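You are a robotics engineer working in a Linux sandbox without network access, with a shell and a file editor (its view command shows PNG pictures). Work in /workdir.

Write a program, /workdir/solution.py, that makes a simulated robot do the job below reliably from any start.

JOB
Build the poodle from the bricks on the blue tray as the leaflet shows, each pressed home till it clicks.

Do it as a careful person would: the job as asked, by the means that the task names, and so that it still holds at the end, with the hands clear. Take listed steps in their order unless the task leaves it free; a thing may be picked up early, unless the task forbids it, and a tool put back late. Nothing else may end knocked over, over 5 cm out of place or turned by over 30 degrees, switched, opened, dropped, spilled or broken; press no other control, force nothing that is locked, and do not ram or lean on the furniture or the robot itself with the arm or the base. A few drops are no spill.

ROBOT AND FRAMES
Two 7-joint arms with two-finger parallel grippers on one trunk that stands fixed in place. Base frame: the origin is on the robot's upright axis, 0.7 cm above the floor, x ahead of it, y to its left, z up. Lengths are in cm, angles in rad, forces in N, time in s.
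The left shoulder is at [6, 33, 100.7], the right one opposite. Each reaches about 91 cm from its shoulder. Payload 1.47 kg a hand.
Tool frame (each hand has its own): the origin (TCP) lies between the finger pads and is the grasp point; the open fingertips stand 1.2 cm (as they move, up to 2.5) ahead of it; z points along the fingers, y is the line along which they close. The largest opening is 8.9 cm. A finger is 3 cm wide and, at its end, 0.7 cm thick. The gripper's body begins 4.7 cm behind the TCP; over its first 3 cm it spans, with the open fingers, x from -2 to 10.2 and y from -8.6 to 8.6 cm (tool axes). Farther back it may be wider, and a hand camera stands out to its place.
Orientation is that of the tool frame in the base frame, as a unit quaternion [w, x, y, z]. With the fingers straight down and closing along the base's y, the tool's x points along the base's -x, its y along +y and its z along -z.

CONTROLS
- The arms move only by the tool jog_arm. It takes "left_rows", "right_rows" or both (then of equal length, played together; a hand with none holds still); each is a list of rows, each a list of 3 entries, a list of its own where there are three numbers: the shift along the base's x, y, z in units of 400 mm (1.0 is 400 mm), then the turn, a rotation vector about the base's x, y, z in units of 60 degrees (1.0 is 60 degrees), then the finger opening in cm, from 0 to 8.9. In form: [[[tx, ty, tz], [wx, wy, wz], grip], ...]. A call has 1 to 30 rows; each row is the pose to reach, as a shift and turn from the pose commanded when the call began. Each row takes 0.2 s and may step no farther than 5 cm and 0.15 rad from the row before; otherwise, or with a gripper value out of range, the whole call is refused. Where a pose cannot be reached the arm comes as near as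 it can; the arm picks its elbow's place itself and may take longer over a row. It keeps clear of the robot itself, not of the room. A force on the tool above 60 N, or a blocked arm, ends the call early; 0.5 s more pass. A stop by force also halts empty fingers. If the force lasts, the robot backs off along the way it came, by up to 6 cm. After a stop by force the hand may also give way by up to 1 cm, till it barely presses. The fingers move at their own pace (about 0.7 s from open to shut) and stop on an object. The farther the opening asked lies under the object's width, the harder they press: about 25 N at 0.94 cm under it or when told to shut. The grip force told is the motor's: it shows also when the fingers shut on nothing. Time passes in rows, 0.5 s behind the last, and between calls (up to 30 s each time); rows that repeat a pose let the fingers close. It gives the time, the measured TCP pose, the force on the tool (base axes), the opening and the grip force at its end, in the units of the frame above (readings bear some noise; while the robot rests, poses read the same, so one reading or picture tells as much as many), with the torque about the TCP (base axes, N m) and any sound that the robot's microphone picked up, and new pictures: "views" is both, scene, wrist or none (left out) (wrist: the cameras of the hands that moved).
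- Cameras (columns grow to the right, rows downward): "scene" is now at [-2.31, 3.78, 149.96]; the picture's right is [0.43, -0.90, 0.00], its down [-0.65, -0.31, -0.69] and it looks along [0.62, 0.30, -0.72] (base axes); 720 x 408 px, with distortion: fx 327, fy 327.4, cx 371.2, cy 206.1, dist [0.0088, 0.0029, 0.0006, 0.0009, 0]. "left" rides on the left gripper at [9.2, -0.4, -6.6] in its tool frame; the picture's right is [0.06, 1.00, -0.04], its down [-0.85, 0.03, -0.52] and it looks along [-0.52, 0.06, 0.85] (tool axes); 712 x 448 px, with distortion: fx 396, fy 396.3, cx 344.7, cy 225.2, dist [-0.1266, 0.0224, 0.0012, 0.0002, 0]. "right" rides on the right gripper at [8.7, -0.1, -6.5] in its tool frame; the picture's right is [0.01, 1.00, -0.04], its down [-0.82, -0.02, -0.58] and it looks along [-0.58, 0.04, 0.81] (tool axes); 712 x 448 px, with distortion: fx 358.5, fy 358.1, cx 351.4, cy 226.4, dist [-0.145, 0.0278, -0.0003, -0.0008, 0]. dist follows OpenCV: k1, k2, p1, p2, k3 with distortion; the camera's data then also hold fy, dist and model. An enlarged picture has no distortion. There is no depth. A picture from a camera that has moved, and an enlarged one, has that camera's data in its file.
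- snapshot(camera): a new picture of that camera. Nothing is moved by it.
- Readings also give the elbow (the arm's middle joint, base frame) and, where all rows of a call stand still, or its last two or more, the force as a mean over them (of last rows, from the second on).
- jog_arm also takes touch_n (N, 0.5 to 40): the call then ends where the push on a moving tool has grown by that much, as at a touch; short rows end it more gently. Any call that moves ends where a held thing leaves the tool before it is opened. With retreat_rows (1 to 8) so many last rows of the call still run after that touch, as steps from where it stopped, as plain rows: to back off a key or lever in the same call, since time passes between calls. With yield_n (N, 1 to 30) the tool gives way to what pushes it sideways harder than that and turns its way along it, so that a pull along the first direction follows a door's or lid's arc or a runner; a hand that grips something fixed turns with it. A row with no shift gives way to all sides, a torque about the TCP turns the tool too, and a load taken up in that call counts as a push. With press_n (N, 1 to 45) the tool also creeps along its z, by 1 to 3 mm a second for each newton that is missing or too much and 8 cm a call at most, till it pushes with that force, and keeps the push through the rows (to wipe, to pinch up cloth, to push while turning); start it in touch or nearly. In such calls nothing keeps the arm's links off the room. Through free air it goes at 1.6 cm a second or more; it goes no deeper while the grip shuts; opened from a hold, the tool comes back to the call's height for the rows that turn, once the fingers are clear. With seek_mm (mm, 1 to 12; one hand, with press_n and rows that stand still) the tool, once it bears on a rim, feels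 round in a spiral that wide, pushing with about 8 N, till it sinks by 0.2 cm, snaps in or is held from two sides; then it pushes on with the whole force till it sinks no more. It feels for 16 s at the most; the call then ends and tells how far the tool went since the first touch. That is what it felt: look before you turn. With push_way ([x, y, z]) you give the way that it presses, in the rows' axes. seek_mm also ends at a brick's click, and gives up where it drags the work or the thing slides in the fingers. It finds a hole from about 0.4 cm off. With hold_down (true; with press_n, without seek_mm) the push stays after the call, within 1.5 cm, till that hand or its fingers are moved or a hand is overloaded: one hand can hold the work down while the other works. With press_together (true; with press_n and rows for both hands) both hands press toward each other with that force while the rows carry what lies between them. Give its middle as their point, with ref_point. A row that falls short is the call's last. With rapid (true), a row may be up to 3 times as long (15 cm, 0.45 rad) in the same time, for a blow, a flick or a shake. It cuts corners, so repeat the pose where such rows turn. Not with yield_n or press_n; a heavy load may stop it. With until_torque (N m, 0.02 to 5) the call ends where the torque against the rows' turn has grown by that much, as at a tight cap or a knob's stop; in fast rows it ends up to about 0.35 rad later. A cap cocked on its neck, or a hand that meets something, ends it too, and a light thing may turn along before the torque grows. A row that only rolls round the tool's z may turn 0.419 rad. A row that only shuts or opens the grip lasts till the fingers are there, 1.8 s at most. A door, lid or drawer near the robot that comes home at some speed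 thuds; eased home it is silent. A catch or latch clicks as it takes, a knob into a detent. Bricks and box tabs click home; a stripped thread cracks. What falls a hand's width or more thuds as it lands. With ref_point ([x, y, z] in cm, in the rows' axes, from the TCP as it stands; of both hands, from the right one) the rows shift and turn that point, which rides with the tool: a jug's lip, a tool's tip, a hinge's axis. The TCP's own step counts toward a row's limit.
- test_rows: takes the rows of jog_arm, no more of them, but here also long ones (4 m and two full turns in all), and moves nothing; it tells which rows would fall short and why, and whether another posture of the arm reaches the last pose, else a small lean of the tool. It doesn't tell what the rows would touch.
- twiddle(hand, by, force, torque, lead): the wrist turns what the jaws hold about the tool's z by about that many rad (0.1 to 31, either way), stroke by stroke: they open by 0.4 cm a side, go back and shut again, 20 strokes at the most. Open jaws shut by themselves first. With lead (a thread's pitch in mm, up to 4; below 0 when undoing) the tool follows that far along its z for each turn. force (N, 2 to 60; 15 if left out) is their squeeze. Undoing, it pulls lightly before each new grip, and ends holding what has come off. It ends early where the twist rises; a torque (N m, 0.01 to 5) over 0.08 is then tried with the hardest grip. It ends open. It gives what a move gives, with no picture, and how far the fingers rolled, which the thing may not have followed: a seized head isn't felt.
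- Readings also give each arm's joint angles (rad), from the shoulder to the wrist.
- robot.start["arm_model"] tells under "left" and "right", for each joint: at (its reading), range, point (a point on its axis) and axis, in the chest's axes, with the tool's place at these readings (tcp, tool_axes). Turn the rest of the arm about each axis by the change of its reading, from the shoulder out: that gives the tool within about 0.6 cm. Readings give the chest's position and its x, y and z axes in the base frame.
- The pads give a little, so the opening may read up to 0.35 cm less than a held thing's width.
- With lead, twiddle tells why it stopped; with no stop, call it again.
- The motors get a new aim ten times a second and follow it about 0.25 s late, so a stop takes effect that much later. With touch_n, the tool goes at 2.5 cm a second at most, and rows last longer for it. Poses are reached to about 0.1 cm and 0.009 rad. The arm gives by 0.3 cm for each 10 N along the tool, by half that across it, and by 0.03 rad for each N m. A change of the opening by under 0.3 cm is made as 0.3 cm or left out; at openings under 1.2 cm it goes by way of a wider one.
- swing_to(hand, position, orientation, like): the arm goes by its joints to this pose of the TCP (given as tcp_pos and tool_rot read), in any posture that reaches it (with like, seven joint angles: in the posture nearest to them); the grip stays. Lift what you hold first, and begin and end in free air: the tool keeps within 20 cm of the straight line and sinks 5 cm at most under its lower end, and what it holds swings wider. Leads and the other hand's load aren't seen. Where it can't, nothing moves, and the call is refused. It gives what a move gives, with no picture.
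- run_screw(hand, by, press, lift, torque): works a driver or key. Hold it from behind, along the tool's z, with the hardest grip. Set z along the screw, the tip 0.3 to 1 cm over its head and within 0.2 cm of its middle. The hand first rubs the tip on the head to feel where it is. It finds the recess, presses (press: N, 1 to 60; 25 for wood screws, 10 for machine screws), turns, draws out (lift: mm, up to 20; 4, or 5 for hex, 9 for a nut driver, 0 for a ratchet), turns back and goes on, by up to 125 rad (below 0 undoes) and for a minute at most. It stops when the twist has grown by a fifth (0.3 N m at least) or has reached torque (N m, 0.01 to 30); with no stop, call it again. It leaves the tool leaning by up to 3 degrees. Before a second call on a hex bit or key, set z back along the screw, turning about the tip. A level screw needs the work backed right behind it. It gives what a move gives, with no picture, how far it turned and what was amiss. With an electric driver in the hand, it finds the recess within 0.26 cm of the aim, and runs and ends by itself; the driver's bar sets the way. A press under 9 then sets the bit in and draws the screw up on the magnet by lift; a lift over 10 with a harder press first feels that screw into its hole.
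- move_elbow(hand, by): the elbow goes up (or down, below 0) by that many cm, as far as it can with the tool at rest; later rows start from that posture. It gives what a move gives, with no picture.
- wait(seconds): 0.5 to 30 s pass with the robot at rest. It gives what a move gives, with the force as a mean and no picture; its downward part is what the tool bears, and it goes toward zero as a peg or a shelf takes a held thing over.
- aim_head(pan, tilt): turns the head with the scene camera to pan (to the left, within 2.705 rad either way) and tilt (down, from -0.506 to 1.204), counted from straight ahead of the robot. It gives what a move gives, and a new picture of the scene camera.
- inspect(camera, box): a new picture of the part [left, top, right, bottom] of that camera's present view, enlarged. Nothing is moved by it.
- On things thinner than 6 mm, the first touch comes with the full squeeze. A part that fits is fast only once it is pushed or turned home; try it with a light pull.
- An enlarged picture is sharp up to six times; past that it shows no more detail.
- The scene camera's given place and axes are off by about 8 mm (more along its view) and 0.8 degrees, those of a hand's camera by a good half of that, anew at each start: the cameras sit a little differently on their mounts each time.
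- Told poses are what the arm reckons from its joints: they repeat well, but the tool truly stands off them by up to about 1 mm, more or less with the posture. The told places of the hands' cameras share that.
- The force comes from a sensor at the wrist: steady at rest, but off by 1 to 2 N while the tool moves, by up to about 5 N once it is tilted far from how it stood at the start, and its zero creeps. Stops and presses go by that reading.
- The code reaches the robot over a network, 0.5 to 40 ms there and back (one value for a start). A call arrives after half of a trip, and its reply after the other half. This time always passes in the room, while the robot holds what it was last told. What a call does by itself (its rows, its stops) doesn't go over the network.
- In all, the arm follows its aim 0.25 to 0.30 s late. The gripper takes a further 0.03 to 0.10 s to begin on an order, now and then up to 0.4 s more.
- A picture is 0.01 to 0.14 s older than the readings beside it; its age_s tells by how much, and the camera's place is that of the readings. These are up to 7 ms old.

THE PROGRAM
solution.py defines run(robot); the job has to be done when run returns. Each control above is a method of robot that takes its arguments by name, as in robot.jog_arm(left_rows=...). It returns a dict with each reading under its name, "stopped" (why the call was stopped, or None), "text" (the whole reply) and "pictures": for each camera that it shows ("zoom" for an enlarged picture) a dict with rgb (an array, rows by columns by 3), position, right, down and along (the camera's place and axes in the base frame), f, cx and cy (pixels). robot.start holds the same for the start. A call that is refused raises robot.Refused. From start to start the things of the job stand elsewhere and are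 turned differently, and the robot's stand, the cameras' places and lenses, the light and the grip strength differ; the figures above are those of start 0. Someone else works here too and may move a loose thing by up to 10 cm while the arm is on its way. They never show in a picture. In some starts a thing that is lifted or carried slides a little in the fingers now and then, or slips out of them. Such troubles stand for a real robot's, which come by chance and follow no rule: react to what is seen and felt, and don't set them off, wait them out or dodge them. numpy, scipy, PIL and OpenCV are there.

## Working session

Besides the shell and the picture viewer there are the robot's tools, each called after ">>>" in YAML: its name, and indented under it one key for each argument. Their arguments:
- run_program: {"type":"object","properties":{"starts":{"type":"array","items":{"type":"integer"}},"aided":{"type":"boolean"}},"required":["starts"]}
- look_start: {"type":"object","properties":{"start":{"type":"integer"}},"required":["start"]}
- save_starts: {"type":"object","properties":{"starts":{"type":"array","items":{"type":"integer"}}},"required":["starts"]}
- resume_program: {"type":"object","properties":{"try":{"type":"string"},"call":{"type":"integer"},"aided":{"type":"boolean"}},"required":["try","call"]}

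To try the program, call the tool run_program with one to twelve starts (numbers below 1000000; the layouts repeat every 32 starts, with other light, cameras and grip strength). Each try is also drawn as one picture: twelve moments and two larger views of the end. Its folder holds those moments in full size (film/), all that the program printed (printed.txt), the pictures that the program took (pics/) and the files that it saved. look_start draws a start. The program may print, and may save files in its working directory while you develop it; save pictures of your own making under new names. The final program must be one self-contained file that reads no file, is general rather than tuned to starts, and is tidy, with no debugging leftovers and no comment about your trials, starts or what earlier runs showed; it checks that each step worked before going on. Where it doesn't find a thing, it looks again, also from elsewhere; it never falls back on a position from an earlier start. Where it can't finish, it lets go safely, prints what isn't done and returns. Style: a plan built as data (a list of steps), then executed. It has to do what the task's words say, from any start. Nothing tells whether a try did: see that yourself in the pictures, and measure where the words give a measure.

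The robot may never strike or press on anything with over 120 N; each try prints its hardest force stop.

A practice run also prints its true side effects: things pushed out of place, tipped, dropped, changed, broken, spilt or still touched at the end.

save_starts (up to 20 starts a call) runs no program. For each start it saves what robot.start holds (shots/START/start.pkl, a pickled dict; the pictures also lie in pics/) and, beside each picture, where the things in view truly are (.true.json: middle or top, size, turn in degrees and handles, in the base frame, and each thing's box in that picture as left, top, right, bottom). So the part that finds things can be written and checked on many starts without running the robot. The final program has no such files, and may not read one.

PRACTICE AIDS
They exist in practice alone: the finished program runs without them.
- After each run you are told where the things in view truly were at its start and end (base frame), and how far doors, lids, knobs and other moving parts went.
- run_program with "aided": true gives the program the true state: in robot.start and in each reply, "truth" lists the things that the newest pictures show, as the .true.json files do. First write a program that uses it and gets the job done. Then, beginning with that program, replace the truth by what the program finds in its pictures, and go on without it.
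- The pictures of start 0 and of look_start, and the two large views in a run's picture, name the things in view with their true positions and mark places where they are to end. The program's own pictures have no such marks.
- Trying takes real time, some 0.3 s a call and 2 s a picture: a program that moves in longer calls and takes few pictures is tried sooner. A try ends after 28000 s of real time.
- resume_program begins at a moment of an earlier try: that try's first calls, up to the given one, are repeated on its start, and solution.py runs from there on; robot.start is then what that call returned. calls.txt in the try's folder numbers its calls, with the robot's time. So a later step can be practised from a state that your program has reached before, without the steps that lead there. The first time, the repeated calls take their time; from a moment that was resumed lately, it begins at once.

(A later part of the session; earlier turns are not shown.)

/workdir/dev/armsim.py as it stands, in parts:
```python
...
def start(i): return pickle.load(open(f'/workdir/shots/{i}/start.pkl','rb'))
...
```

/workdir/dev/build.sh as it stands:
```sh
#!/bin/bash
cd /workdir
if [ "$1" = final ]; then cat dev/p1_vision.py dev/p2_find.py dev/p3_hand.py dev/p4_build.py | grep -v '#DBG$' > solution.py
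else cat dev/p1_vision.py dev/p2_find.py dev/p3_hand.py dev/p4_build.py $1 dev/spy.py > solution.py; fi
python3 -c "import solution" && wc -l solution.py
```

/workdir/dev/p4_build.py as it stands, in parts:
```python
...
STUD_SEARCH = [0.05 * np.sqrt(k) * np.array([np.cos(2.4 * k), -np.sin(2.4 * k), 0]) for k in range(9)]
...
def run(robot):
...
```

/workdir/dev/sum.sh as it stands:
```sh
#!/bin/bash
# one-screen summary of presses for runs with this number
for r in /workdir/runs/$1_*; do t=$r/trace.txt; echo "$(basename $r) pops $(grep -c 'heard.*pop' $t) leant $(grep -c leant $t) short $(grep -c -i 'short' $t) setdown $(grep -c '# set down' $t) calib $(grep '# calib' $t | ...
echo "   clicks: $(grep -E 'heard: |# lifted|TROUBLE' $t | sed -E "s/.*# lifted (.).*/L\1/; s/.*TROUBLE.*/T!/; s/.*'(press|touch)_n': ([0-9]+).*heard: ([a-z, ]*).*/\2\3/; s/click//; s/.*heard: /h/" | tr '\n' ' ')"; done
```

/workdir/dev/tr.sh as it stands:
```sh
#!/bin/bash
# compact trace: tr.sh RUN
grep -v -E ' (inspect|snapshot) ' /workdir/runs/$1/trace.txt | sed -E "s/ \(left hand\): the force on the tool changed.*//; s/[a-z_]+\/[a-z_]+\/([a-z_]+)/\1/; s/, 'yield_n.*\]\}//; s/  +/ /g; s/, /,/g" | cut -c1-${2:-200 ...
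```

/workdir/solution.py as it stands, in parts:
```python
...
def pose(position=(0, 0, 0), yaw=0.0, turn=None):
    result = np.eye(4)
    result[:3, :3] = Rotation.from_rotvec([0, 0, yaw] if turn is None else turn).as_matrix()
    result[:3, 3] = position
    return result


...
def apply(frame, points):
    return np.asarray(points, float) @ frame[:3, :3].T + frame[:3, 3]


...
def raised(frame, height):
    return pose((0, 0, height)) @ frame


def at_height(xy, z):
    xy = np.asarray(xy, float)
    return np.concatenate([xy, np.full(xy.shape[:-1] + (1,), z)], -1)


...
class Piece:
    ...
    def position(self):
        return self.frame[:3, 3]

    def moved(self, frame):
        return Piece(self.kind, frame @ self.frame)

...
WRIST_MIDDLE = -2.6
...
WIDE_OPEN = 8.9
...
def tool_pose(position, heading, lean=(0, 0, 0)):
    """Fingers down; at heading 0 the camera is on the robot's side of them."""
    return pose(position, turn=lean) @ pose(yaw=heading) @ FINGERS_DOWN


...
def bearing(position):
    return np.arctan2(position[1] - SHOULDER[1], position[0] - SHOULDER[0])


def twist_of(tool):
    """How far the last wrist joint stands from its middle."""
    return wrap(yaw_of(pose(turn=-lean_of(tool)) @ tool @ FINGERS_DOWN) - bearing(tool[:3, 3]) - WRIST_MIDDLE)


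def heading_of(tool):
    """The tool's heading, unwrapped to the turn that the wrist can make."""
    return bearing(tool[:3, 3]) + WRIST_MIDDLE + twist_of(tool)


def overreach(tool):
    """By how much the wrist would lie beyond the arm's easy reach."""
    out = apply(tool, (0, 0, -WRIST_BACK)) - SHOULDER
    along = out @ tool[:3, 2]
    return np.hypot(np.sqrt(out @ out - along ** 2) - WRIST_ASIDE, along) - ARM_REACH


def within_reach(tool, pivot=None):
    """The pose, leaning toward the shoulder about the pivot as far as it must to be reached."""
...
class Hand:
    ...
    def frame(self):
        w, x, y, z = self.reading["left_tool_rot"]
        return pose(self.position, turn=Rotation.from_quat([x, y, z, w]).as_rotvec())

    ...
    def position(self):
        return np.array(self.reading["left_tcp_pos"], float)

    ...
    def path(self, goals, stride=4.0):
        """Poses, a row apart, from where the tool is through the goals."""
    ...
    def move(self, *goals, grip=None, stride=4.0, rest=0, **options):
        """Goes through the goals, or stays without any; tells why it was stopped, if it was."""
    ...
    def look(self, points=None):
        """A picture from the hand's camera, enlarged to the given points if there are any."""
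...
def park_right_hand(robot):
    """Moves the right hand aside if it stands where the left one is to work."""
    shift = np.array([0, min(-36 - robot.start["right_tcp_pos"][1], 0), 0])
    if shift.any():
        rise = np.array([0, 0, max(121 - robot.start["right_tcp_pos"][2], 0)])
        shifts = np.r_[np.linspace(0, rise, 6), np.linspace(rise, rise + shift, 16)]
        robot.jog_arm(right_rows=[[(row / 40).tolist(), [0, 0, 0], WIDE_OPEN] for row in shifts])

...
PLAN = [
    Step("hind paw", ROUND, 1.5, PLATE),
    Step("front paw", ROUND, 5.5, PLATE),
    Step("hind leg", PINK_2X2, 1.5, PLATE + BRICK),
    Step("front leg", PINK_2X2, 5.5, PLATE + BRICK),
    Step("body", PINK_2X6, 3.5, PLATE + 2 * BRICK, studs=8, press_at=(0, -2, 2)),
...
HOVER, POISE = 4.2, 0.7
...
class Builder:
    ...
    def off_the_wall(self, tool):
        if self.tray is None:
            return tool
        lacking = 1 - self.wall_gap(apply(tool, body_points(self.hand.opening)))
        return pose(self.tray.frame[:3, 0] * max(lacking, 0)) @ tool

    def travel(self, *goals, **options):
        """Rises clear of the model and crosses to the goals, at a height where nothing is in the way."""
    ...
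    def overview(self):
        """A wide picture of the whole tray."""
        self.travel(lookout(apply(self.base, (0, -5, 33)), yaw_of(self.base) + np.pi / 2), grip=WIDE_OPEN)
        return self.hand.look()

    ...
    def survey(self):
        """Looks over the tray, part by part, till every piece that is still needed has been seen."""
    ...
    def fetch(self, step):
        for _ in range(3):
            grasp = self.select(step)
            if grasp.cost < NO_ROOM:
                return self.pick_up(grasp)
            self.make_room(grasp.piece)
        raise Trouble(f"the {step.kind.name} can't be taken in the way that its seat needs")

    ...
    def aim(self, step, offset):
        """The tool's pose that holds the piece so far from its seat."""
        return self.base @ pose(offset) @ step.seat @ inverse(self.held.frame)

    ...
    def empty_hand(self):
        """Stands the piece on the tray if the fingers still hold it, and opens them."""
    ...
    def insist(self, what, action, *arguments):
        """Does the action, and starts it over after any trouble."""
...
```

>>> run_program:
  starts: [1,5,6,7,8,10,11,14,15,16,17,18]

```text
start 1: the program ran to its end; ended at 356 s after 279 calls; force stops 0; side effects: none; picture: runs/014_start1/film.png
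truly, at the start (base frame, cm): white round brick middle [50.1, 55.9, 91.6], turned 138.0 degrees; white round brick middle [52.2, 14.2, 91.6], turned -10.0 degrees; pink two-by-two brick middle [62.3, 24.9, 91.6], turned -132.0 degrees; pink two-by-two brick middle [55.6, 19.4, 91.6], turned -28.0 degrees; pink two-by-six brick middle [63.4, 33.4, 91.6], turned -65.0 degrees; white two-by-three brick middle [59.0, 47.0, 91.6], turned 158.0 degrees; white round brick middle [41.4, 53.7, 91.6], turned 132.0 degrees; teal two-by-two building plate middle [64.2, 17.9, 91.0], turned 111.0 degrees; pink two-by-three brick middle [57.9, 52.8, 91.6], turned 153.0 degrees; black one-by-two building tile middle [35.5, 51.0, 90.8], turned -69.0 degrees; white round brick middle [45.1, 13.2, 91.6], turned 11.0 degrees; green base plate middle [44.6, 31.3, 91.0], turned -78.0 degrees; red ring middle [56.9, -2.9, 100.2], turned -100.0 degrees; orange ring middle [56.9, -2.9, 98.2], turned -100.0 degrees; yellow ring middle [56.9, -2.9, 96.2], turned -100.0 degrees; blue play tray middle [52.4, 33.1, 90.7], turned -78.0 degrees
truly, at the end (base frame, cm): white round brick middle [43.1, 35.9, 98.0], turned -78.0 degrees; white round brick middle [44.4, 29.6, 92.3], turned 12.0 degrees; pink two-by-two brick middle [44.4, 29.6, 94.2], turned -168.0 degrees; pink two-by-two brick middle [43.1, 35.9, 94.2], turned 12.0 degrees; pink two-by-six brick middle [43.7, 32.7, 96.1], turned -78.0 degrees; white two-by-three brick middle [44.2, 30.4, 98.0], turned 102.0 degrees; white round brick middle [44.4, 29.6, 102.5], turned -78.0 degrees; teal two-by-two building plate middle [44.4, 29.6, 99.3], turned 102.0 degrees; pink two-by-three brick middle [44.6, 28.8, 100.6], turned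 102.0 degrees; black one-by-two building tile middle [44.9, 27.2, 101.7], turned 12.0 degrees; white round brick middle [43.1, 35.9, 92.3], turned 12.0 degrees; green base plate middle [44.1, 31.2, 91.0], turned -78.0 degrees; blue play tray middle [52.4, 33.1, 90.7], turned -78.0 degrees; red ring middle [56.9, -2.9, 100.2], turned -100.0 degrees
truly, parts that move: top drawer slides from 0 (shut) to 400 (open) mm: 0 at the start, 0 to 0 on the way, 0 at the end
hind leg: the pink 2x2 brick is no longer where it was
All pieces are pressed home.

start 5: the program ran to its end; ended at 168 s after 138 calls; force stops 0; side effects: none; picture: runs/014_start5/film.png
truly, at the start (base frame, cm): white round brick middle [61.2, 33.1, 91.0], turned 177.0 degrees; white round brick middle [48.3, -2.2, 91.0], turned 88.0 degrees; pink two-by-two brick middle [61.6, 2.1, 91.0], turned 45.0 degrees; pink two-by-two brick middle [54.9, -3.1, 91.0], turned -48.0 degrees; pink two-by-six brick middle [67.0, 12.5, 91.0], turned -174.0 degrees; white two-by-three brick middle [66.1, 23.7, 91.0], turned -148.0 degrees; white round brick middle [56.8, 35.3, 91.0], turned 136.0 degrees; teal two-by-two building plate middle [60.8, -3.8, 90.4], turned -141.0 degrees; pink two-by-three brick middle [66.8, 31.0, 91.0], turned 141.0 degrees; black one-by-two building tile middle [46.5, 36.7, 90.1], turned 102.0 degrees; white round brick middle [42.4, -2.0, 91.0], turned -45.0 degrees; toy box middle [61.1, -71.1, 104.0], turned -98.0 degrees; red ring middle [57.1, -21.9, 100.1], turned -140.0 degrees; green base plate middle [48.2, 15.1, 90.4], turned -99.0 degrees; orange ring middle [57.1, -21.9, 98.0], turned -140.0 degrees; yellow ring middle [57.1, -21.9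, 95.9], turned -140.0 degrees
truly, at the end (base frame, cm): white round brick middle [57.2, 13.8, 91.0], turned -98.0 degrees; white round brick middle [48.6, 19.9, 91.6], turned 80.0 degrees; pink two-by-two brick middle [61.6, 2.1, 91.0], turned 45.0 degrees; pink two-by-two brick middle [54.9, -3.1, 91.0], turned -48.0 degrees; pink two-by-six brick middle [67.0, 12.5, 91.0], turned -174.0 degrees; white two-by-three brick middle [66.1, 23.7, 91.0], turned -148.0 degrees; white round brick middle [56.8, 35.3, 91.0], turned 136.0 degrees; teal two-by-two building plate middle [60.8, -3.8, 90.4], turned -141.0 degrees; pink two-by-three brick middle [66.8, 31.0, 91.0], turned 141.0 degrees; black one-by-two building tile middle [46.5, 36.7, 90.1], turned 102.0 degrees; white round brick middle [47.7, 14.2, 91.9], turned 7.0 degrees; toy box middle [61.1, -71.1, 104.0], turned -98.0 degrees; green base plate middle [47.7, 15.1, 90.4], turned -100.0 degrees; blue play tray middle [56.2, 14.1, 90.0], turned -98.0 degrees; red ring middle [57.1, -21.9, 100.1], turned -140.0 degrees; orange ring middle [57.1, -21.9, 98.0], turned -140.0 degrees
truly, parts that move: top drawer slides from 0 (shut) to 400 (open) mm: 0 at the start, 0 to 0 on the way, 0 at the end
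front paw: stopped in row 7 (left hand): the held thing left the tool; the commanded pose is now the measured one
front paw: stopped in row 6 (left hand): the force on the tool changed by as much as was asked; the commanded pose now lies on the row's line, as far along as the tool got
front paw: stopped in row 7 (left hand): the force on the tool changed by as much as was asked; the commanded pose now lies on the row's line, as far along as the tool got
Giving up: front paw failed 3 times.
Not done: front paw, hind leg, front leg, body, tail, chest, collar, head, topknot, nose.

start 6: the program ran to its end; ended at 315 s after 257 calls; force stops 0; side effects: none; picture: runs/014_start6/film.png
truly, at the start (base frame, cm): white round brick middle [51.0, 38.8, 91.3], turned 16.0 degrees; white round brick middle [45.9, 2.6, 91.3], turned 172.0 degrees; pink two-by-two brick middle [56.8, 7.1, 91.3], turned -87.0 degrees; pink two-by-two brick middle [51.7, 5.3, 91.3], turned -147.0 degrees; pink two-by-six brick middle [57.8, 20.0, 91.3], turned -75.0 degrees; white two-by-three brick middle [62.0, 27.2, 91.3], turned -59.0 degrees; white round brick middle [46.3, 37.4, 91.3], turned 63.0 degrees; teal two-by-two building plate middle [58.0, -1.6, 90.6], turned 13.0 degrees; pink two-by-three brick middle [60.8, 35.8, 91.3], turned -8.0 degrees; black one-by-two building tile middle [37.8, 40.1, 90.4], turned -91.0 degrees; white round brick middle [37.3, 3.1, 91.3], turned -167.0 degrees; green base plate middle [41.8, 18.7, 90.6], turned -92.0 degrees; red ring middle [50.8, -24.0, 100.5], turned -88.0 degrees; orange ring middle [50.8, -24.0, 98.4], turned -88.0 degrees; blue play tray middle [49.9, 18.6, 90.3], turned -92.0 degrees; yellow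 ring middle [50.8, -24.0, 96.3], turned -88.0 degrees
truly, at the end (base frame, cm): white round brick middle [41.2, 24.0, 97.7], turned 87.0 degrees; white round brick middle [41.2, 24.0, 91.9], turned 177.0 degrees; pink two-by-two brick middle [40.9, 17.6, 93.8], turned -93.0 degrees; pink two-by-two brick middle [41.2, 24.0, 93.8], turned -93.0 degrees; pink two-by-six brick middle [41.0, 20.8, 95.8], turned -93.0 degrees; white two-by-three brick middle [40.9, 18.4, 97.7], turned -93.0 degrees; white round brick middle [40.9, 17.6, 102.2], turned -3.0 degrees; teal two-by-two building plate middle [40.9, 17.6, 99.0], turned -3.0 degrees; pink two-by-three brick middle [40.8, 16.8, 100.2], turned -93.0 degrees; black one-by-two building tile middle [40.7, 15.2, 101.3], turned -3.0 degrees; white round brick middle [40.9, 17.6, 91.9], turned 177.0 degrees; red ring middle [50.8, -24.0, 100.5], turned -88.0 degrees; orange ring middle [50.8, -24.0, 98.4], turned -88.0 degrees; yellow ring middle [50.8, -24.0, 96.3], turned -88.0 degrees; green ring middle [50.8, -24.0, 94.2], turned -88.0 degrees; green base plate middle [41.0, 19.2, 90.6], turned -93.0 degrees
truly, parts that move: top drawer slides from 0 (shut) to 400 (open) mm: 42.8 at the start, 42.8 to 42.8 on the way, 42.8 at the end
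All pieces are pressed home.

start 7: the program ran to its end; ended at 338 s after 270 calls; force stops 0; side effects: none; picture: runs/014_start7/film.png
truly, at the start (base frame, cm): white round brick middle [59.0, 51.5, 91.0], turned 144.0 degrees; white round brick middle [55.5, 11.0, 91.0], turned 46.0 degrees; pink two-by-two brick middle [70.0, 19.5, 91.0], turned -72.0 degrees; pink two-by-two brick middle [60.5, 15.1, 91.0], turned -176.0 degrees; pink two-by-six brick middle [68.5, 27.3, 91.0], turned -69.0 degrees; white two-by-three brick middle [68.4, 43.4, 91.0], turned -33.0 degrees; white round brick middle [53.1, 48.0, 91.0], turned -105.0 degrees; teal two-by-two building plate middle [68.2, 11.7, 90.4], turned 149.0 degrees; pink two-by-three brick middle [66.4, 52.2, 91.0], turned 5.0 degrees; black one-by-two building tile middle [45.7, 49.5, 90.2], turned -75.0 degrees; white round brick middle [48.3, 13.1, 91.0], turned 91.0 degrees; green base plate middle [50.8, 28.8, 90.4], turned -88.0 degrees; blue play tray middle [58.8, 29.3, 90.0], turned -88.0 degrees; red ring middle [64.6, -13.2, 100.3], turned -136.0 degrees
truly, at the end (base frame, cm): white round brick middle [50.1, 27.3, 101.9], turned -87.0 degrees; white round brick middle [50.1, 27.3, 91.7], turned 2.0 degrees; pink two-by-two brick middle [50.1, 27.3, 93.6], turned -88.0 degrees; pink two-by-two brick middle [49.8, 33.7, 93.6], turned -177.0 degrees; pink two-by-six brick middle [50.0, 30.5, 95.5], turned -88.0 degrees; white two-by-three brick middle [50.1, 28.1, 97.4], turned -88.0 degrees; white round brick middle [49.8, 33.7, 97.4], turned -178.0 degrees; teal two-by-two building plate middle [50.1, 27.3, 98.7], turned -177.0 degrees; pink two-by-three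 brick middle [50.1, 26.5, 100.0], turned 93.0 degrees; black one-by-two building tile middle [50.2, 24.9, 101.0], turned 2.0 degrees; white round brick middle [49.8, 33.7, 91.7], turned 93.0 degrees; green base plate middle [50.0, 28.9, 90.4], turned -87.0 degrees; blue play tray middle [58.8, 29.3, 90.0], turned -88.0 degrees; red ring middle [64.6, -13.2, 100.3], turned -136.0 degrees
truly, parts that move: top drawer slides from 0 (shut) to 400 (open) mm: 0 at the start, 0 to 0 on the way, 0 at the end
All pieces are pressed home.

start 8: the program ran to its end; ended at 407 s after 314 calls; force stops 0; side effects: none; picture: runs/014_start8/film.png
truly, at the start (base frame, cm): white round brick middle [65.0, 32.0, 91.6], turned -9.0 degrees; white round brick middle [50.6, -6.5, 91.6], turned -74.0 degrees; pink two-by-two brick middle [64.1, -4.4, 91.6], turned 137.0 degrees; pink two-by-two brick middle [58.1, -4.5, 91.6], turned 52.0 degrees; pink two-by-six brick middle [65.1, 8.3, 91.6], turned -112.0 degrees; white two-by-three brick middle [71.6, 28.5, 91.6], turned 128.0 degrees; white round brick middle [56.0, 31.5, 91.6], turned -150.0 degrees; teal two-by-two building plate middle [63.2, -11.4, 90.9], turned 105.0 degrees; pink two-by-three brick middle [68.8, 19.5, 91.6], turned -168.0 degrees; black one-by-two building tile middle [49.5, 32.6, 90.7], turned 94.0 degrees; white round brick middle [43.0, -4.0, 91.6], turned 57.0 degrees; toy box middle [56.0, -75.7, 104.8], turned -103.0 degrees; red ring middle [51.7, -29.2, 100.8], turned -56.0 degrees; orange ring middle [51.7, -29.2, 98.7], turned -56.0 degrees; yellow ring middle [51.7, -29.2, 96.6], turned -56.0 degrees; green ring middle [51.7, -29.2, 94.5], turned -56.0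 degrees
truly, at the end (base frame, cm): white round brick middle [48.5, 8.9, 102.5], turned 168.0 degrees; white round brick middle [48.6, 8.8, 92.2], turned -102.0 degrees; pink two-by-two brick middle [48.6, 8.8, 94.1], turned 78.0 degrees; pink two-by-two brick middle [49.9, 15.1, 94.1], turned 78.0 degrees; pink two-by-six brick middle [49.2, 12.0, 96.0], turned -102.0 degrees; white two-by-three brick middle [48.7, 9.6, 98.0], turned -102.0 degrees; white round brick middle [49.9, 15.1, 98.0], turned -12.0 degrees; teal two-by-two building plate middle [48.6, 8.9, 99.2], turned 78.0 degrees; pink two-by-three brick middle [48.4, 8.1, 100.5], turned -102.0 degrees; black one-by-two building tile middle [48.0, 6.5, 101.6], turned 168.0 degrees; white round brick middle [49.9, 15.1, 92.2], turned 78.0 degrees; toy box middle [56.0, -75.7, 104.8], turned -103.0 degrees; red ring middle [51.7, -29.2, 100.8], turned -56.0 degrees; orange ring middle [51.7, -29.2, 98.7], turned -56.0 degrees; yellow ring middle [51.7, -29.2, 96.6], turned -56.0 degrees; green base plate middle [48.9, 10.4, 90.9], turned -102.0 degrees
truly, parts that move: top drawer slides from 0 (shut) to 400 (open) mm: 0 at the start, 0 to 0 on the way, 0 at the end
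All pieces are pressed home.

start 10: the program ran to its end; ended at 366 s after 285 calls; force stops 0; side effects: none; picture: runs/014_start10/film.png
truly, at the start (base frame, cm): white round brick middle [48.3, 42.2, 91.1], turned -121.0 degrees; white round brick middle [44.4, 3.6, 91.1], turned -60.0 degrees; pink two-by-two brick middle [56.7, 11.4, 91.1], turned 65.0 degrees; pink two-by-two brick middle [50.0, 6.1, 91.1], turned -79.0 degrees; pink two-by-six brick middle [57.5, 23.8, 91.1], turned -33.0 degrees; white two-by-three brick middle [55.4, 31.4, 91.1], turned -88.0 degrees; white round brick middle [42.3, 43.1, 91.1], turned -133.0 degrees; teal two-by-two building plate middle [58.4, 0.6, 90.5], turned 17.0 degrees; pink two-by-three brick middle [54.9, 39.9, 91.1], turned 35.0 degrees; black one-by-two building tile middle [33.7, 40.2, 90.3], turned -68.0 degrees; white round brick middle [34.8, 2.5, 91.1], turned -37.0 degrees; green base plate middle [39.3, 19.9, 90.5], turned -88.0 degrees; red ring middle [53.0, -14.5, 100.5], turned -126.0 degrees; orange ring middle [53.0, -14.5, 98.4], turned -126.0 degrees; yellow ring middle [53.0, -14.5, 96.2], turned -126.0 degrees; blue play tray middle [47.3, 20.4, 90.2], turned -88.0 degrees
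truly, at the end (base frame, cm): white round brick middle [38.9, 18.4, 91.8], turned 3.0 degrees; white round brick middle [38.6, 24.8, 91.8], turned -87.0 degrees; pink two-by-two brick middle [38.9, 18.4, 93.7], turned 93.0 degrees; pink two-by-two brick middle [38.6, 24.8, 93.7], turned -87.0 degrees; pink two-by-six brick middle [38.8, 21.6, 95.6], turned -87.0 degrees; white two-by-three brick middle [38.9, 19.2, 97.5], turned -87.0 degrees; white round brick middle [38.9, 18.4, 102.0], turned 3.0 degrees; teal two-by-two building plate middle [38.9, 18.4, 98.8], turned 3.0 degrees; pink two-by-three brick middle [39.0, 17.6, 100.1], turned 93.0 degrees; black one-by-two building tile middle [39.1, 16.0, 101.2], turned 3.0 degrees; white round brick middle [38.6, 24.8, 97.6], turned 3.0 degrees; green base plate middle [38.9, 20.0, 90.5], turned -87.0 degrees; blue play tray middle [47.3, 20.4, 90.2], turned -88.0 degrees; red ring middle [53.0, -14.5, 100.5], turned -126.0 degrees; orange ring middle [53.0, -14.5, 98.4], turned -126.0 degrees; yellow ring middle [53.0, -14.5, 96.2], turned -126.0 degrees
truly, parts that move: top drawer slides from 0 (shut) to 400 (open) mm: 63.7 at the start, 63.7 to 63.7 on the way, 63.7 at the end
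All pieces are pressed home.

start 11: the program ran to its end; ended at 413 s after 316 calls; force stops 0; side effects: none; picture: runs/014_start11/film.png
truly, at the start (base frame, cm): white round brick middle [58.5, 44.7, 90.6], turned -50.0 degrees; white round brick middle [44.5, 6.0, 90.6], turned 124.0 degrees; pink two-by-two brick middle [59.0, 13.2, 90.6], turned -166.0 degrees; pink two-by-two brick middle [53.4, 9.2, 90.6], turned -126.0 degrees; pink two-by-six brick middle [61.9, 20.4, 90.6], turned -9.0 degrees; white two-by-three brick middle [65.4, 33.5, 90.6], turned -179.0 degrees; white round brick middle [52.7, 43.5, 90.6], turned 101.0 degrees; teal two-by-two building plate middle [57.1, 4.6, 90.0], turned -18.0 degrees; pink two-by-three brick middle [64.9, 39.6, 90.6], turned 104.0 degrees; black one-by-two building tile middle [42.8, 45.1, 89.8], turned 106.0 degrees; white round brick middle [38.7, 8.4, 90.6], turned -164.0 degrees; red ring middle [42.7, -13.9, 100.0], turned -54.0 degrees; orange ring middle [42.7, -13.9, 97.8], turned -54.0 degrees; yellow ring middle [42.7, -13.9, 95.7], turned -54.0 degrees; green ring middle [42.7, -13.9, 93.5], turned -54.0 degrees; blue ring middle [42.7, -13.9, 91.4], turned -54.0 degrees
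truly, at the end (base frame, cm): white round brick middle [43.1, 23.0, 101.5], turned 80.0 degrees; white round brick middle [43.1, 23.0, 91.2], turned 80.0 degrees; pink two-by-two brick middle [44.2, 29.3, 93.2], turned 170.0 degrees; pink two-by-two brick middle [43.1, 23.0, 93.2], turned -100.0 degrees; pink two-by-six brick middle [43.7, 26.2, 95.1], turned 80.0 degrees; white two-by-three brick middle [43.3, 23.8, 97.0], turned 80.0 degrees; white round brick middle [44.2, 29.3, 97.0], turned 170.0 degrees; teal two-by-two building plate middle [43.1, 23.0, 98.3], turned -10.0 degrees; pink two-by-three brick middle [43.0, 22.2, 99.6], turned 80.0 degrees; black one-by-two building tile middle [42.7, 20.6, 100.6], turned -9.0 degrees; white round brick middle [44.2, 29.3, 91.2], turned 170.0 degrees; red ring middle [42.7, -13.9, 100.0], turned -54.0 degrees; orange ring middle [42.7, -13.9, 97.8], turned -54.0 degrees; green base plate middle [43.4, 24.6, 90.0], turned -100.0 degrees; yellow ring middle [42.7, -13.9, 95.7], turned -54.0 degrees; toy box middle [56.5, -62.2, 104.3], turned -99.0 degrees
truly, parts that move: top drawer slides from 0 (shut) to 400 (open) mm: 0 at the start, 0 to 0 on the way, 0 at the end
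head: the pink 2x3 brick is no longer where it was
All pieces are pressed home.

start 14: the program ran to its end; ended at 366 s after 277 calls; force stops 0; side effects: none; picture: runs/014_start14/film.png
truly, at the start (base frame, cm): white round brick middle [63.5, 32.0, 92.0], turned -68.0 degrees; white round brick middle [47.1, -2.1, 92.0], turned 52.0 degrees; pink two-by-two brick middle [61.9, -0.7, 92.0], turned -170.0 degrees; pink two-by-two brick middle [54.8, -1.1, 92.0], turned -82.0 degrees; pink two-by-six brick middle [63.5, 10.2, 92.0], turned 92.0 degrees; white two-by-three brick middle [66.8, 19.6, 92.0], turned 178.0 degrees; white round brick middle [58.3, 31.7, 92.0], turned 7.0 degrees; teal two-by-two building plate middle [59.2, -5.8, 91.3], turned -141.0 degrees; pink two-by-three brick middle [69.6, 30.0, 92.0], turned -115.0 degrees; black one-by-two building tile middle [49.5, 36.3, 91.1], turned -125.0 degrees; white round brick middle [39.7, 0.0, 92.0], turned -97.0 degrees; red ring middle [45.8, -26.9, 100.6], turned -114.0 degrees; green base plate middle [48.6, 14.7, 91.3], turned -105.0 degrees; orange ring middle [45.8, -26.9, 98.6], turned -114.0 degrees; yellow ring middle [45.8, -26.9, 96.6], turned -114.0 degrees; blue play tray middle [56.4, 12.8, 91.0], turned -105.0 degrees
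truly, at the end (base frame, cm): white round brick middle [49.8, 19.8, 98.4], turned 75.0 degrees; white round brick middle [49.8, 19.8, 92.6], turned 75.0 degrees; pink two-by-two brick middle [48.1, 13.6, 94.5], turned 165.0 degrees; pink two-by-two brick middle [49.8, 19.8, 94.5], turned -105.0 degrees; pink two-by-six brick middle [49.0, 16.7, 96.4], turned 75.0 degrees; white two-by-three brick middle [48.3, 14.4, 98.4], turned -105.0 degrees; white round brick middle [48.1, 13.6, 102.8], turned 165.0 degrees; teal two-by-two building plate middle [48.1, 13.6, 99.6], turned -105.0 degrees; pink two-by-three brick middle [47.9, 12.8, 100.9], turned 75.0 degrees; black one-by-two building tile middle [47.5, 11.3, 102.0], turned -15.0 degrees; white round brick middle [48.1, 13.6, 92.6], turned -15.0 degrees; red ring middle [45.8, -26.9, 100.6], turned -114.0 degrees; orange ring middle [45.8, -26.9, 98.6], turned -114.0 degrees; yellow ring middle [45.8, -26.9, 96.6], turned -114.0 degrees; green ring middle [45.8, -26.9, 94.6], turned -114.0 degrees; blue ring middle [45.8, -26.9, 92.6], turned -114.0 degrees
truly, parts that move: top drawer slides from 0 (shut) to 400 (open) mm: 0 at the start, 0 to 0 on the way, 0 at the end
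front paw: the white round brick is no longer where it was
All pieces are pressed home.

start 15: the program ran to its end; ended at 139 s after 98 calls; force stops 0; side effects: none; picture: runs/014_start15/film.png
truly, at the start (base frame, cm): white round brick middle [53.2, 51.9, 90.7], turned 99.0 degrees; white round brick middle [51.4, 11.3, 90.7], turned 73.0 degrees; pink two-by-two brick middle [66.2, 20.4, 90.7], turned 161.0 degrees; pink two-by-two brick middle [58.4, 14.4, 90.7], turned 136.0 degrees; pink two-by-six brick middle [64.8, 28.4, 90.7], turned -50.0 degrees; white two-by-three brick middle [61.4, 40.5, 90.7], turned -65.0 degrees; white round brick middle [45.2, 48.2, 90.7], turned -138.0 degrees; teal two-by-two building plate middle [65.6, 14.6, 90.0], turned -112.0 degrees; pink two-by-three brick middle [62.2, 48.9, 90.7], turned -94.0 degrees; black one-by-two building tile middle [38.4, 46.9, 89.8], turned -87.0 degrees; white round brick middle [45.2, 9.9, 90.7], turned -14.0 degrees; red ring middle [57.9, -5.8, 99.7], turned -25.0 degrees; orange ring middle [57.9, -5.8, 97.6], turned -25.0 degrees; yellow ring middle [57.9, -5.8, 95.5], turned -25.0 degrees; green ring middle [57.9, -5.8, 93.5], turned -25.0 degrees; blue ring middle [57.9, -5.8, 91.4], turned -25.0 degrees
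truly, at the end (base frame, cm): white round brick middle [53.2, 51.9, 90.7], turned 99.0 degrees; white round brick middle [47.8, 4.7, 90.7], turned 75.0 degrees; pink two-by-two brick middle [66.2, 20.4, 90.7], turned 161.0 degrees; pink two-by-two brick middle [58.4, 14.4, 90.7], turned 136.0 degrees; pink two-by-six brick middle [64.8, 28.4, 90.7], turned -50.0 degrees; white two-by-three brick middle [61.4, 40.5, 90.7], turned -65.0 degrees; white round brick middle [56.4, 26.4, 90.7], turned 10.0 degrees; teal two-by-two building plate middle [65.6, 14.6, 90.0], turned -112.0 degrees; pink two-by-three brick middle [62.2, 48.9, 90.7], turned -94.0 degrees; black one-by-two building tile middle [38.4, 46.9, 89.8], turned -87.0 degrees; white round brick middle [45.9, 32.4, 91.6], turned 100.0 degrees; green base plate middle [46.8, 27.5, 90.0], turned -80.0 degrees; blue play tray middle [54.7, 29.0, 89.7], turned -80.0 degrees; red ring middle [57.9, -5.8, 99.7], turned -25.0 degrees; orange ring middle [57.9, -5.8, 97.6], turned -25.0 degrees; yellow ring middle [57.9, -5.8, 95.5], turned -25.0 degrees
truly, parts that move: top drawer slides from 0 (shut) to 400 (open) mm: 0 at the start, 0 to 0 on the way, 0 at the end
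hind paw: the white round brick is no longer where it was
hind paw: stopped in row 18 (left hand): the held thing left the tool; the commanded pose is now the measured one
hind paw: stopped in row 7 (left hand): the force on the tool changed by as much as was asked; the commanded pose now lies on the row's line, as far along as the tool got
Giving up: hind paw failed 3 times.
Not done: hind paw, front paw, hind leg, front leg, body, tail, chest, collar, head, topknot, nose.

start 16: the program ran to its end; ended at 450 s after 351 calls; force stops 0; side effects: none; picture: runs/014_start16/film.png
truly, at the start (base frame, cm): white round brick middle [41.0, 60.7, 90.9], turned 179.0 degrees; white round brick middle [44.1, 19.8, 90.9], turned -69.0 degrees; pink two-by-two brick middle [54.6, 31.0, 90.9], turned 145.0 degrees; pink two-by-two brick middle [52.3, 25.3, 90.9], turned -7.0 degrees; pink two-by-six brick middle [52.3, 40.2, 90.9], turned -28.0 degrees; white two-by-three brick middle [50.0, 50.9, 90.9], turned -136.0 degrees; white round brick middle [38.1, 55.8, 90.9], turned 117.0 degrees; teal two-by-two building plate middle [59.5, 22.1, 90.3], turned 59.0 degrees; pink two-by-three brick middle [48.8, 59.7, 90.9], turned -18.0 degrees; black one-by-two building tile middle [27.7, 56.2, 90.1], turned -85.0 degrees; white round brick middle [36.3, 17.7, 90.9], turned 88.0 degrees; red ring middle [52.5, 5.2, 100.1], turned -80.0 degrees; orange ring middle [52.5, 5.2, 98.0], turned -80.0 degrees; yellow ring middle [52.5, 5.3, 95.9], turned -80.0 degrees; green ring middle [52.5, 5.3, 93.8], turned -80.0 degrees; blue ring middle [52.5, 5.3, 91.7], turned -80.0 degrees
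truly, at the end (base frame, cm): white round brick middle [36.1, 35.2, 101.8], turned -76.0 degrees; white round brick middle [34.6, 41.5, 91.5], turned -76.0 degrees; pink two-by-two brick middle [36.1, 35.2, 93.5], turned 104.0 degrees; pink two-by-two brick middle [34.6, 41.5, 93.5], turned 14.0 degrees; pink two-by-six brick middle [35.4, 38.4, 95.4], turned -76.0 degrees; white two-by-three brick middle [35.9, 36.0, 97.3], turned -76.0 degrees; white round brick middle [36.1, 35.2, 91.5], turned -166.0 degrees; teal two-by-two building plate middle [36.1, 35.2, 98.6], turned 14.0 degrees; pink two-by-three brick middle [36.3, 34.5, 99.9], turned 104.0 degrees; black one-by-two building tile middle [36.7, 32.9, 100.9], turned -166.0 degrees; white round brick middle [34.6, 41.5, 97.3], turned -166.0 degrees; green base plate middle [35.8, 36.8, 90.3], turned -76.0 degrees; blue play tray middle [45.1, 38.7, 89.9], turned -77.0 degrees; red ring middle [52.5, 5.2, 100.1], turned -80.0 degrees; orange ring middle [52.5, 5.2, 98.0], turned -80.0 degrees
truly, parts that move: top drawer slides from 0 (shut) to 400 (open) mm: 0 at the start, 0 to 0 on the way, 0 at the end
front leg: the pink 2x2 brick is no longer where it was
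front leg: the pink 2x2 brick is no longer where it was
All pieces are pressed home.

start 17: the program ran to its end; ended at 388 s after 304 calls; force stops 0; side effects: none; picture: runs/014_start17/film.png
truly, at the start (base frame, cm): white round brick middle [62.6, 30.8, 91.7], turned -11.0 degrees; white round brick middle [51.6, -5.0, 91.7], turned 59.0 degrees; pink two-by-two brick middle [57.9, -1.4, 91.7], turned -175.0 degrees; pink two-by-six brick middle [67.6, 7.9, 91.7], turned 30.0 degrees; white two-by-three brick middle [73.3, 29.9, 91.7], turned 37.0 degrees; white round brick middle [57.3, 30.9, 91.7], turned 98.0 degrees; teal two-by-two building plate middle [64.2, -8.6, 91.1], turned -33.0 degrees; pink two-by-three brick middle [68.9, 21.0, 91.7], turned -134.0 degrees; black one-by-two building tile middle [50.5, 34.6, 90.9], turned -83.0 degrees; white round brick middle [42.4, -2.0, 91.7], turned -98.0 degrees; toy box middle [59.3, -73.2, 105.1], turned -101.0 degrees; green base plate middle [50.6, 13.5, 91.1], turned -102.0 degrees; red ring middle [52.4, -21.5, 100.6], turned -96.0 degrees; orange ring middle [52.4, -21.5, 98.6], turned -96.0 degrees; yellow ring middle [52.4, -21.5, 96.5], turned -97.0 degrees; green ring middle [52.4, -21.5, 94.5], turned -97.0 degrees
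truly, at the end (base frame, cm): white round brick middle [49.6, 12.0, 102.6], turned 78.0 degrees; white round brick middle [50.9, 18.3, 92.4], turned 78.0 degrees; pink two-by-two brick middle [49.6, 12.1, 94.3], turned 78.0 degrees; pink two-by-two brick middle [50.9, 18.3, 94.3], turned 168.0 degrees; pink two-by-six brick middle [50.2, 15.2, 96.2], turned 78.0 degrees; white two-by-three brick middle [49.7, 12.8, 98.2], turned 78.0 degrees; white round brick middle [49.6, 12.1, 92.4], turned 168.0 degrees; teal two-by-two building plate middle [49.6, 12.1, 99.4], turned 78.0 degrees; pink two-by-three brick middle [49.4, 11.3, 100.7], turned -102.0 degrees; black one-by-two building tile middle [49.1, 9.7, 101.8], turned -12.0 degrees; white round brick middle [50.9, 18.3, 98.2], turned -12.0 degrees; toy box middle [59.3, -73.2, 105.1], turned -101.0 degrees; green base plate middle [49.9, 13.6, 91.1], turned -102.0 degrees; blue play tray middle [58.6, 12.1, 90.8], turned -101.0 degrees; red ring middle [52.4, -21.5, 100.6], turned -96.0 degrees; orange ring middle [52.4, -21.5, 98.6], turned -96.0 degrees
truly, parts that move: top drawer slides from 0 (shut) to 400 (open) mm: 77.7 at the start, 77.7 to 77.7 on the way, 77.7 at the end
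All pieces are pressed home.

start 18: the program ran to its end; ended at 357 s after 278 calls; force stops 0; side effects: none; picture: runs/014_start18/film.png
truly, at the start (base frame, cm): white round brick middle [57.1, 35.7, 92.5], turned 70.0 degrees; white round brick middle [45.9, -2.3, 92.5], turned 71.0 degrees; pink two-by-two brick middle [61.4, 6.4, 92.5], turned 173.0 degrees; pink two-by-two brick middle [53.9, 1.8, 92.5], turned 39.0 degrees; pink two-by-six brick middle [59.5, 14.7, 92.5], turned -1.0 degrees; white two-by-three brick middle [62.8, 32.2, 92.5], turned -153.0 degrees; white round brick middle [48.5, 38.2, 92.5], turned 80.0 degrees; teal two-by-two building plate middle [61.9, -0.9, 91.9], turned 67.0 degrees; pink two-by-three brick middle [60.9, 25.0, 92.5], turned 1.0 degrees; black one-by-two building tile middle [40.6, 36.0, 91.7], turned -65.0 degrees; white round brick middle [37.2, -1.6, 92.5], turned -168.0 degrees; red ring middle [47.7, -25.8, 101.6], turned -116.0 degrees; orange ring middle [47.7, -25.8, 99.5], turned -116.0 degrees; yellow ring middle [47.7, -25.8, 97.4], turned -116.0 degrees; green base plate middle [43.9, 15.5, 91.9], turned -94.0 degrees; green ring middle [47.5, -25.8, 95.3], turned -117.0 degrees
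truly, at the end (base frame, cm): white round brick middle [43.3, 14.0, 93.2], turned -3.0 degrees; white round brick middle [43.6, 20.4, 93.2], turned 87.0 degrees; pink two-by-two brick middle [43.6, 20.4, 95.1], turned 177.0 degrees; pink two-by-two brick middle [43.3, 14.0, 95.1], turned -3.0 degrees; pink two-by-six brick middle [43.4, 17.2, 97.0], turned 87.0 degrees; white two-by-three brick middle [43.3, 14.8, 98.9], turned -93.0 degrees; white round brick middle [43.6, 20.4, 98.9], turned -93.0 degrees; teal two-by-two building plate middle [43.3, 14.0, 100.2], turned 87.0 degrees; pink two-by-three brick middle [43.2, 13.2, 101.5], turned 87.0 degrees; black one-by-two building tile middle [43.2, 11.6, 102.6], turned -3.0 degrees; white round brick middle [43.3, 14.0, 103.4], turned -93.0 degrees; red ring middle [47.7, -25.8, 101.6], turned -116.0 degrees; orange ring middle [47.7, -25.8, 99.5], turned -116.0 degrees; yellow ring middle [47.7, -25.8, 97.4], turned -116.0 degrees; green ring middle [47.5, -25.8, 95.3], turned -117.0 degrees; blue ring middle [47.5, -25.8, 93.3], turned -117.0 degrees
truly, parts that move: top drawer slides from 0 (shut) to 400 (open) mm: 0 at the start, 0 to 0 on the way, 0 at the end
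hind leg: the pink 2x2 brick is no longer where it was
All pieces are pressed home.
```

```bash
cd /workdir
for r in 014_start5 014_start15; do dev/tr.sh $r 190 | grep -B8 -A14 'held thing left' | head -24; echo; done; dev/sum.sh 014
```

```text
51 67.9 glide d=[-6.45,-21.85,5.13] g=6.0 p [42.35,-2.03,103.79] F [0.2,0.1,0.2] w 6.04 
 # scan [('white round brick',[42.4,-2.0,89.8])]
 # grasp [0.0,0.0,-3.26,0.0,0.0,0.0] cost 0.064 twist 1.01 over -17.447
53 69.4 glide d=[0.02,0.05,-8.67] g=4.1 p [42.37,-1.93,95.07] F [0.1,-0.1,0.1] w 4.03 
 # above [0.03,-0.02,-0.0,-0.1,0.0,-0.1] 0.879
55 71.0 glide {'touch_n': 4} d=[0.01,-0.01,-2.04] g=4.1 p [42.44,-1.95,93.05] F [0.1,-0.1,0.2] w 4.03 
56 72.0 pick_up d=[0.0,0.0,0.0] g=0.0 p [42.44,-1.94,93.05] F [0.0,-0.1,0.2] w 3.17 
57 72.7 glide d=[-0.03,-0.02,2.06] g=0.0 p [42.33,-1.98,95.06] F [0.0,0.0,0.1] w 3.17 
58 74.7 glide d=[5.6,15.47,2.86] g=0.0 p [48.0,13.53,97.94] F [0.1,-0.1,0.1] w 0.0 ['stopped in row 7 (left hand): the held thing left the tool; the commanded pose is now the measured one']
 # TROUBLE stopped in row 7 (left hand): the held thing left the tool; the commanded pose is now the measured one
60 76.3 insist/empty_hand d=[0.0,0.0,0.0] g=0.0 p [48.0,13.52,97.94] F [0.1,-0.1,0.1] w 0.0 
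61 77.2 let_go d=[0.0,0.0,0.0] g=0.9 p [48.0,13.52,97.94] F [0.1,-0.2,0.1] w 0.99 
62 78.2 let_go d=[0.0,0.0,5.0] g=0.9 p [48.01,13.54,102.96] F [0.1,-0.1,-0.2] w 0.99 
63 81.3 glide d=[-4.77,2.28,19.9] g=8.9 p [43.28,15.84,122.88] F [0.1,-0.1,0.1] w 8.88 
 # model [48.19,15.09,89.82,0.1,0.1,-98.4] change [-0.05,-0.01,-0.03,-0.0,0.1,0.1] 0.92
 # ===== front paw
66 83.4 glide d=[-0.18,-8.72,-5.03] g=8.9 p [43.06,7.08,117.8] F [0.0,0.1,0.1] w 8.88 
 # scan []
68 85.4 glide d=[15.78,-2.36,0.01] g=8.9 p [58.85,4.75,117.76] F [0.0,-0.2,0.1] w 8.88 
 # scan [('pink 2x6 brick',[67.0,12.5,89.8]),('pink 2x2 brick',[54.9,-3.2,89.8]),('pink 2x2 brick',[61.6,2.0,89.8]),('teal 2x2 plate',[60.8,-3.8,89.8])]
70 87.8 glide d=[2.61,17.41,0.01] g=8.9 p [61.45,22.17,117.84] F [0.0,0.0,0.1] w 8.88 
 # scan [('pink 2x6 brick',[67.0,12.6,89.7]),('pink 2x3 brick',[66.8,31.0,89.8]),('white 2x3 brick',[66.1,23.7,89.8]),('white round brick',[61.2,33.2,89.8])]
72 89.9 glide d=[-15.78,2.36,-0.0] g=8.9 p [45.63,24.51,117.81] F [0.1,0.0,0.0] w 8.88 
 # scan [('white round brick',[56.8,35.3,89.8]),('white round brick',[61.2,33.2,89.8]),('black 1x2 tile',[46.5,36.8,89.8])]

44 67.8 glide d=[0.28,-3.99,-6.74] g=6.0 p [45.26,9.92,103.5] F [-0.1,0.1,0.1] w 5.99 
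 # scan [('white round brick',[45.2,9.9,89.5])]
 # grasp [0.0,0.0,-3.26,0.0,0.0,0.0] cost 0.27 twist -0.26 over -22.097
46 69.5 glide d=[-0.1,-0.01,-8.7] g=4.1 p [45.13,9.87,94.82] F [-0.2,0.1,0.0] w 4.08 
 # above [-0.03,-0.02,0.03,0.1,0.0,-0.0] 0.901
48 71.1 glide {'touch_n': 4} d=[0.01,0.0,-2.06] g=4.1 p [45.15,9.94,92.75] F [0.1,0.1,0.4] w 4.08 
49 72.1 pick_up d=[0.0,0.0,0.0] g=0.0 p [45.16,9.84,92.75] F [-0.1,-0.1,0.5] w 3.16 
50 72.9 glide d=[0.01,0.06,2.03] g=0.0 p [45.19,9.94,94.8] F [0.0,0.3,-0.1] w 3.16 
51 77.1 glide d=[0.82,22.25,2.85] g=0.0 p [46.01,32.27,97.63] F [0.2,0.1,0.2] w 0.0 ['stopped in row 18 (left hand): the held thing left the tool; the commanded pose is now the measured one'
 # TROUBLE stopped in row 18 (left hand): the held thing left the tool; the commanded pose is now the measured one
53 78.7 insist/empty_hand d=[0.0,0.0,0.0] g=0.0 p [46.0,32.27,97.63] F [0.3,0.0,0.1] w 0.0 
54 79.7 let_go d=[0.0,0.0,0.0] g=0.9 p [46.0,32.27,97.63] F [0.1,0.0,0.1] w 1.0 
55 80.7 let_go d=[0.0,0.0,5.0] g=0.9 p [45.99,32.26,102.72] F [-0.1,0.2,0.1] w 1.0 
56 83.7 glide d=[-4.03,-5.75,19.85] g=8.9 p [41.94,26.54,122.47] F [0.1,0.0,0.0] w 8.83 
 # model [46.83,27.45,89.52,0.1,0.2,-79.8] change [0.01,0.0,0.01,-0.0,0.1,0.0] 0.892
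 # ===== hind paw
59 85.6 glide d=[2.69,-8.27,-4.98] g=8.9 p [44.63,18.23,117.48] F [-0.1,0.1,-0.1] w 8.83 
 # scan [('white round brick',[47.8,4.7,89.5])]
61 88.0 glide d=[15.78,2.9,0.01] g=8.9 p [60.45,21.17,117.49] F [0.2,0.0,0.2] w 8.83 
 # scan [('pink 2x6 brick',[64.9,28.5,89.5]),('pink 2x2 brick',[58.5,14.4,89.5]),('pink 2x2 brick',[66.3,20.5,89.5]),('teal 2x2 plate',[65.6,14.6,89.5])]
63 90.3 glide d=[-3.19,17.34,0.01] g=8.9 p [57.22,38.51,117.59] F [-0.5,0.0,0.5] w 8.83 
 # scan [('pink 2x3 brick',[62.3,49.0,89.4]),('white 2x3 brick',[61.4,40.6,89.5]),('white round brick',[53.2,52.0,89.5])]
65 92.8 glide d=[-15.77,-2.9,-0.01] g=8.9 p [41.42,35.56,117.49] F [0.2,0.3,0.0] w 8.83 
 # scan [('white round brick',[45.2,48.3,89.5]),('black 1x2 tile',[38.3,47.0,89.5])]

014_start1 pops 0 leant 0 short 0 setdown 0 calib 0.728  maxseat 0.292 minsup held 0.685 model 0.872 above 0.0
   clicks: 13 13 T! 13 13 44 13 15 13 13 2 6 
014_start10 pops 0 leant 0 short 0 setdown 0 calib 1.047  maxseat 0.339 minsup held 0.702 model 0.893 above 0.766
   clicks: 13 13 15 2 LT 44 13 15 13 13 28 10 
014_start11 pops 0 leant 0 short 0 setdown 0 calib 1.137  maxseat 0.388 minsup held 0.674 model 0.886 above 0.0
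   clicks: 13 13 13 13 LT 44 13 LT 42 LF 28 T! 13 13 6 
014_start14 pops 0 leant 0 short 0 setdown 0 calib 0.78  maxseat 0.08 minsup held 0.702 model 0.867 above 0.0
   clicks: 13 T! 13 13 13 15 13 15 13 13 13 6 
014_start15 pops 0 leant 0 short 0 setdown 1 calib 1.245  maxseat  minsup held 0.838 model 0.832 above 0.0
   clicks: T! T! T! 
014_start16 pops 0 leant 0 short 0 setdown 0 calib 2.135  maxseat 0.355 minsup held 0.707 model 0.846 above 0.0
   clicks: 28 15 28 T! T! 3 44 28 42 13 15 28 14 
014_start17 pops 0 leant 0 short 0 setdown 0 calib 0.967  maxseat 0.311 minsup held 0.697 model 0.84 above 0.814
   clicks: 2 28 LF 28 13 44 13 LF 15 13 13 13 6 
014_start18 pops 0 leant 0 short 0 setdown 0 calib 0.813  maxseat 0.292 minsup held 0.734 model 0.88 above 0.0
   clicks: 13 13 T! 13 15 44 13 15 13 13 15 10 
014_start5 pops 0 leant 0 short 0 setdown 2 calib 0.732  maxseat 0.048 minsup held 0.811 model 0.881 above 0.861
   clicks: 13 T! T! T! 
014_start6 pops 0 leant 0 short 0 setdown 0 calib 2.43  maxseat 0.273 minsup held 0.687 model 0.858 above 0.833
   clicks: 13 13 13 13 44 13 15 13 13 13 6 
014_start7 pops 0 leant 0 short 0 setdown 0 calib 0.946  maxseat 0.375 minsup held 0.698 model 0.764 above 0.812
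   clicks: 13 13 13 13 44 13 LT 42 13 13 13 6 
014_start8 pops 0 leant 0 short 0 setdown 0 calib 0.711  maxseat 0.295 minsup held 0.621 model 0.844 above 0.766
   clicks: 13 15 28 13 44 13 42 28 28 28 10 
```

```bash
cd /workdir && cat > dev/exp3.py <<'E'


def run(robot):
    import pickle
    rng = np.random.default_rng(int(abs(robot.start["left_tcp_pos"][0]) * 1000))
    park_right_hand(robot)
    b = Builder(robot); hand = b.hand; cases = []
    b.insist("ready", b.get_ready)
    n = int(rng.choice([1, 2, 4, 5]))
    try:
        for step in PLAN[:n]:
            b.insist(step.part, b.carry_out, step)
        b.survey()
        for i, step in enumerate(PLAN[n:]):
            try:
                b.fetch(step)
            except Trouble as t:
                print(t); b.empty_hand(); b.fetch(step)
            origin = hand.position
            b.missing = lambda: Counter()
            if i == 0:
                tool = b.aim(step, (rng.normal() * 0.5, rng.normal() * 0.5, HOVER))
            elif i in (2, 4):
                tool = tool_pose(at_height(apply(b.base, (5.5 if i == 2 else -6, rng.uniform(-3, 3), 0))[:2], b.safe_height + 1), heading_of(hand.frame))
            else:
                tool = tool_pose(at_height(origin[:2] * 0.9 + 0.1 * b.tray.frame[:2, 3], b.floor + 11), bearing(origin) - np.pi)
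                tool = tool @ pose(turn=(0, rng.uniform(0.7, 1.15), 0))
            b.travel(within_reach(tool))
            place = at_height(b.held.moved(hand.frame).position[:2], b.floor)
            hand.move(grip=WIDE_OPEN); b.held = None
            hand.move(raised(hand.frame, 5))
            views = []
            for k in range(4):
                heading = bearing(place) + WRIST_MIDDLE + (k - 1.5) * np.pi / 2
                over = tool_pose(at_height(place[:2], max(b.floor + 17, b.safe_height)), heading) @ pose((4, 0, 0))
                b.travel(b.off_the_wall(within_reach(over)), grip=WIDE_OPEN)
                view = hand.look(place + np.array([[x, y, z] for x, y in ((9, 0), (-9, 0), (0, 9), (0, -9)) for z in (0, 3)]))
                views.append(robot.n)
            truth = robot.log[-1]['r'].get('truth')
            cases.append(dict(part=step.part, views=views, place=place, corr=hand.correction, mount=hand.mount, base=b.base, n=n,
                              tray=(b.tray.frame, b.tray.half), loose=[(p.kind.name, p.frame) for p in b.loose], truth=truth))
    finally:
        pickle.dump(cases, open('cases.pkl', 'wb'))
    b.overview()
E
dev/build.sh dev/exp3.py; python3 - <<'E'
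import sys; sys.path.insert(0,'/workdir')
from solution import *
t=tool_pose((55,20,100),bearing((55,20))-np.pi)@pose(turn=(0,1.0,0)); print(t.round(2),twist_of(t),overreach(t))
E
```

```text
1444 solution.py
[[  0.52  -0.26   0.81  55.  ]
 [ -0.14  -0.97  -0.22  20.  ]
 [  0.84   0.    -0.54 100.  ]
 [  0.     0.     0.     1.  ]] -0.5415926535897917 -37.049290005351025
```

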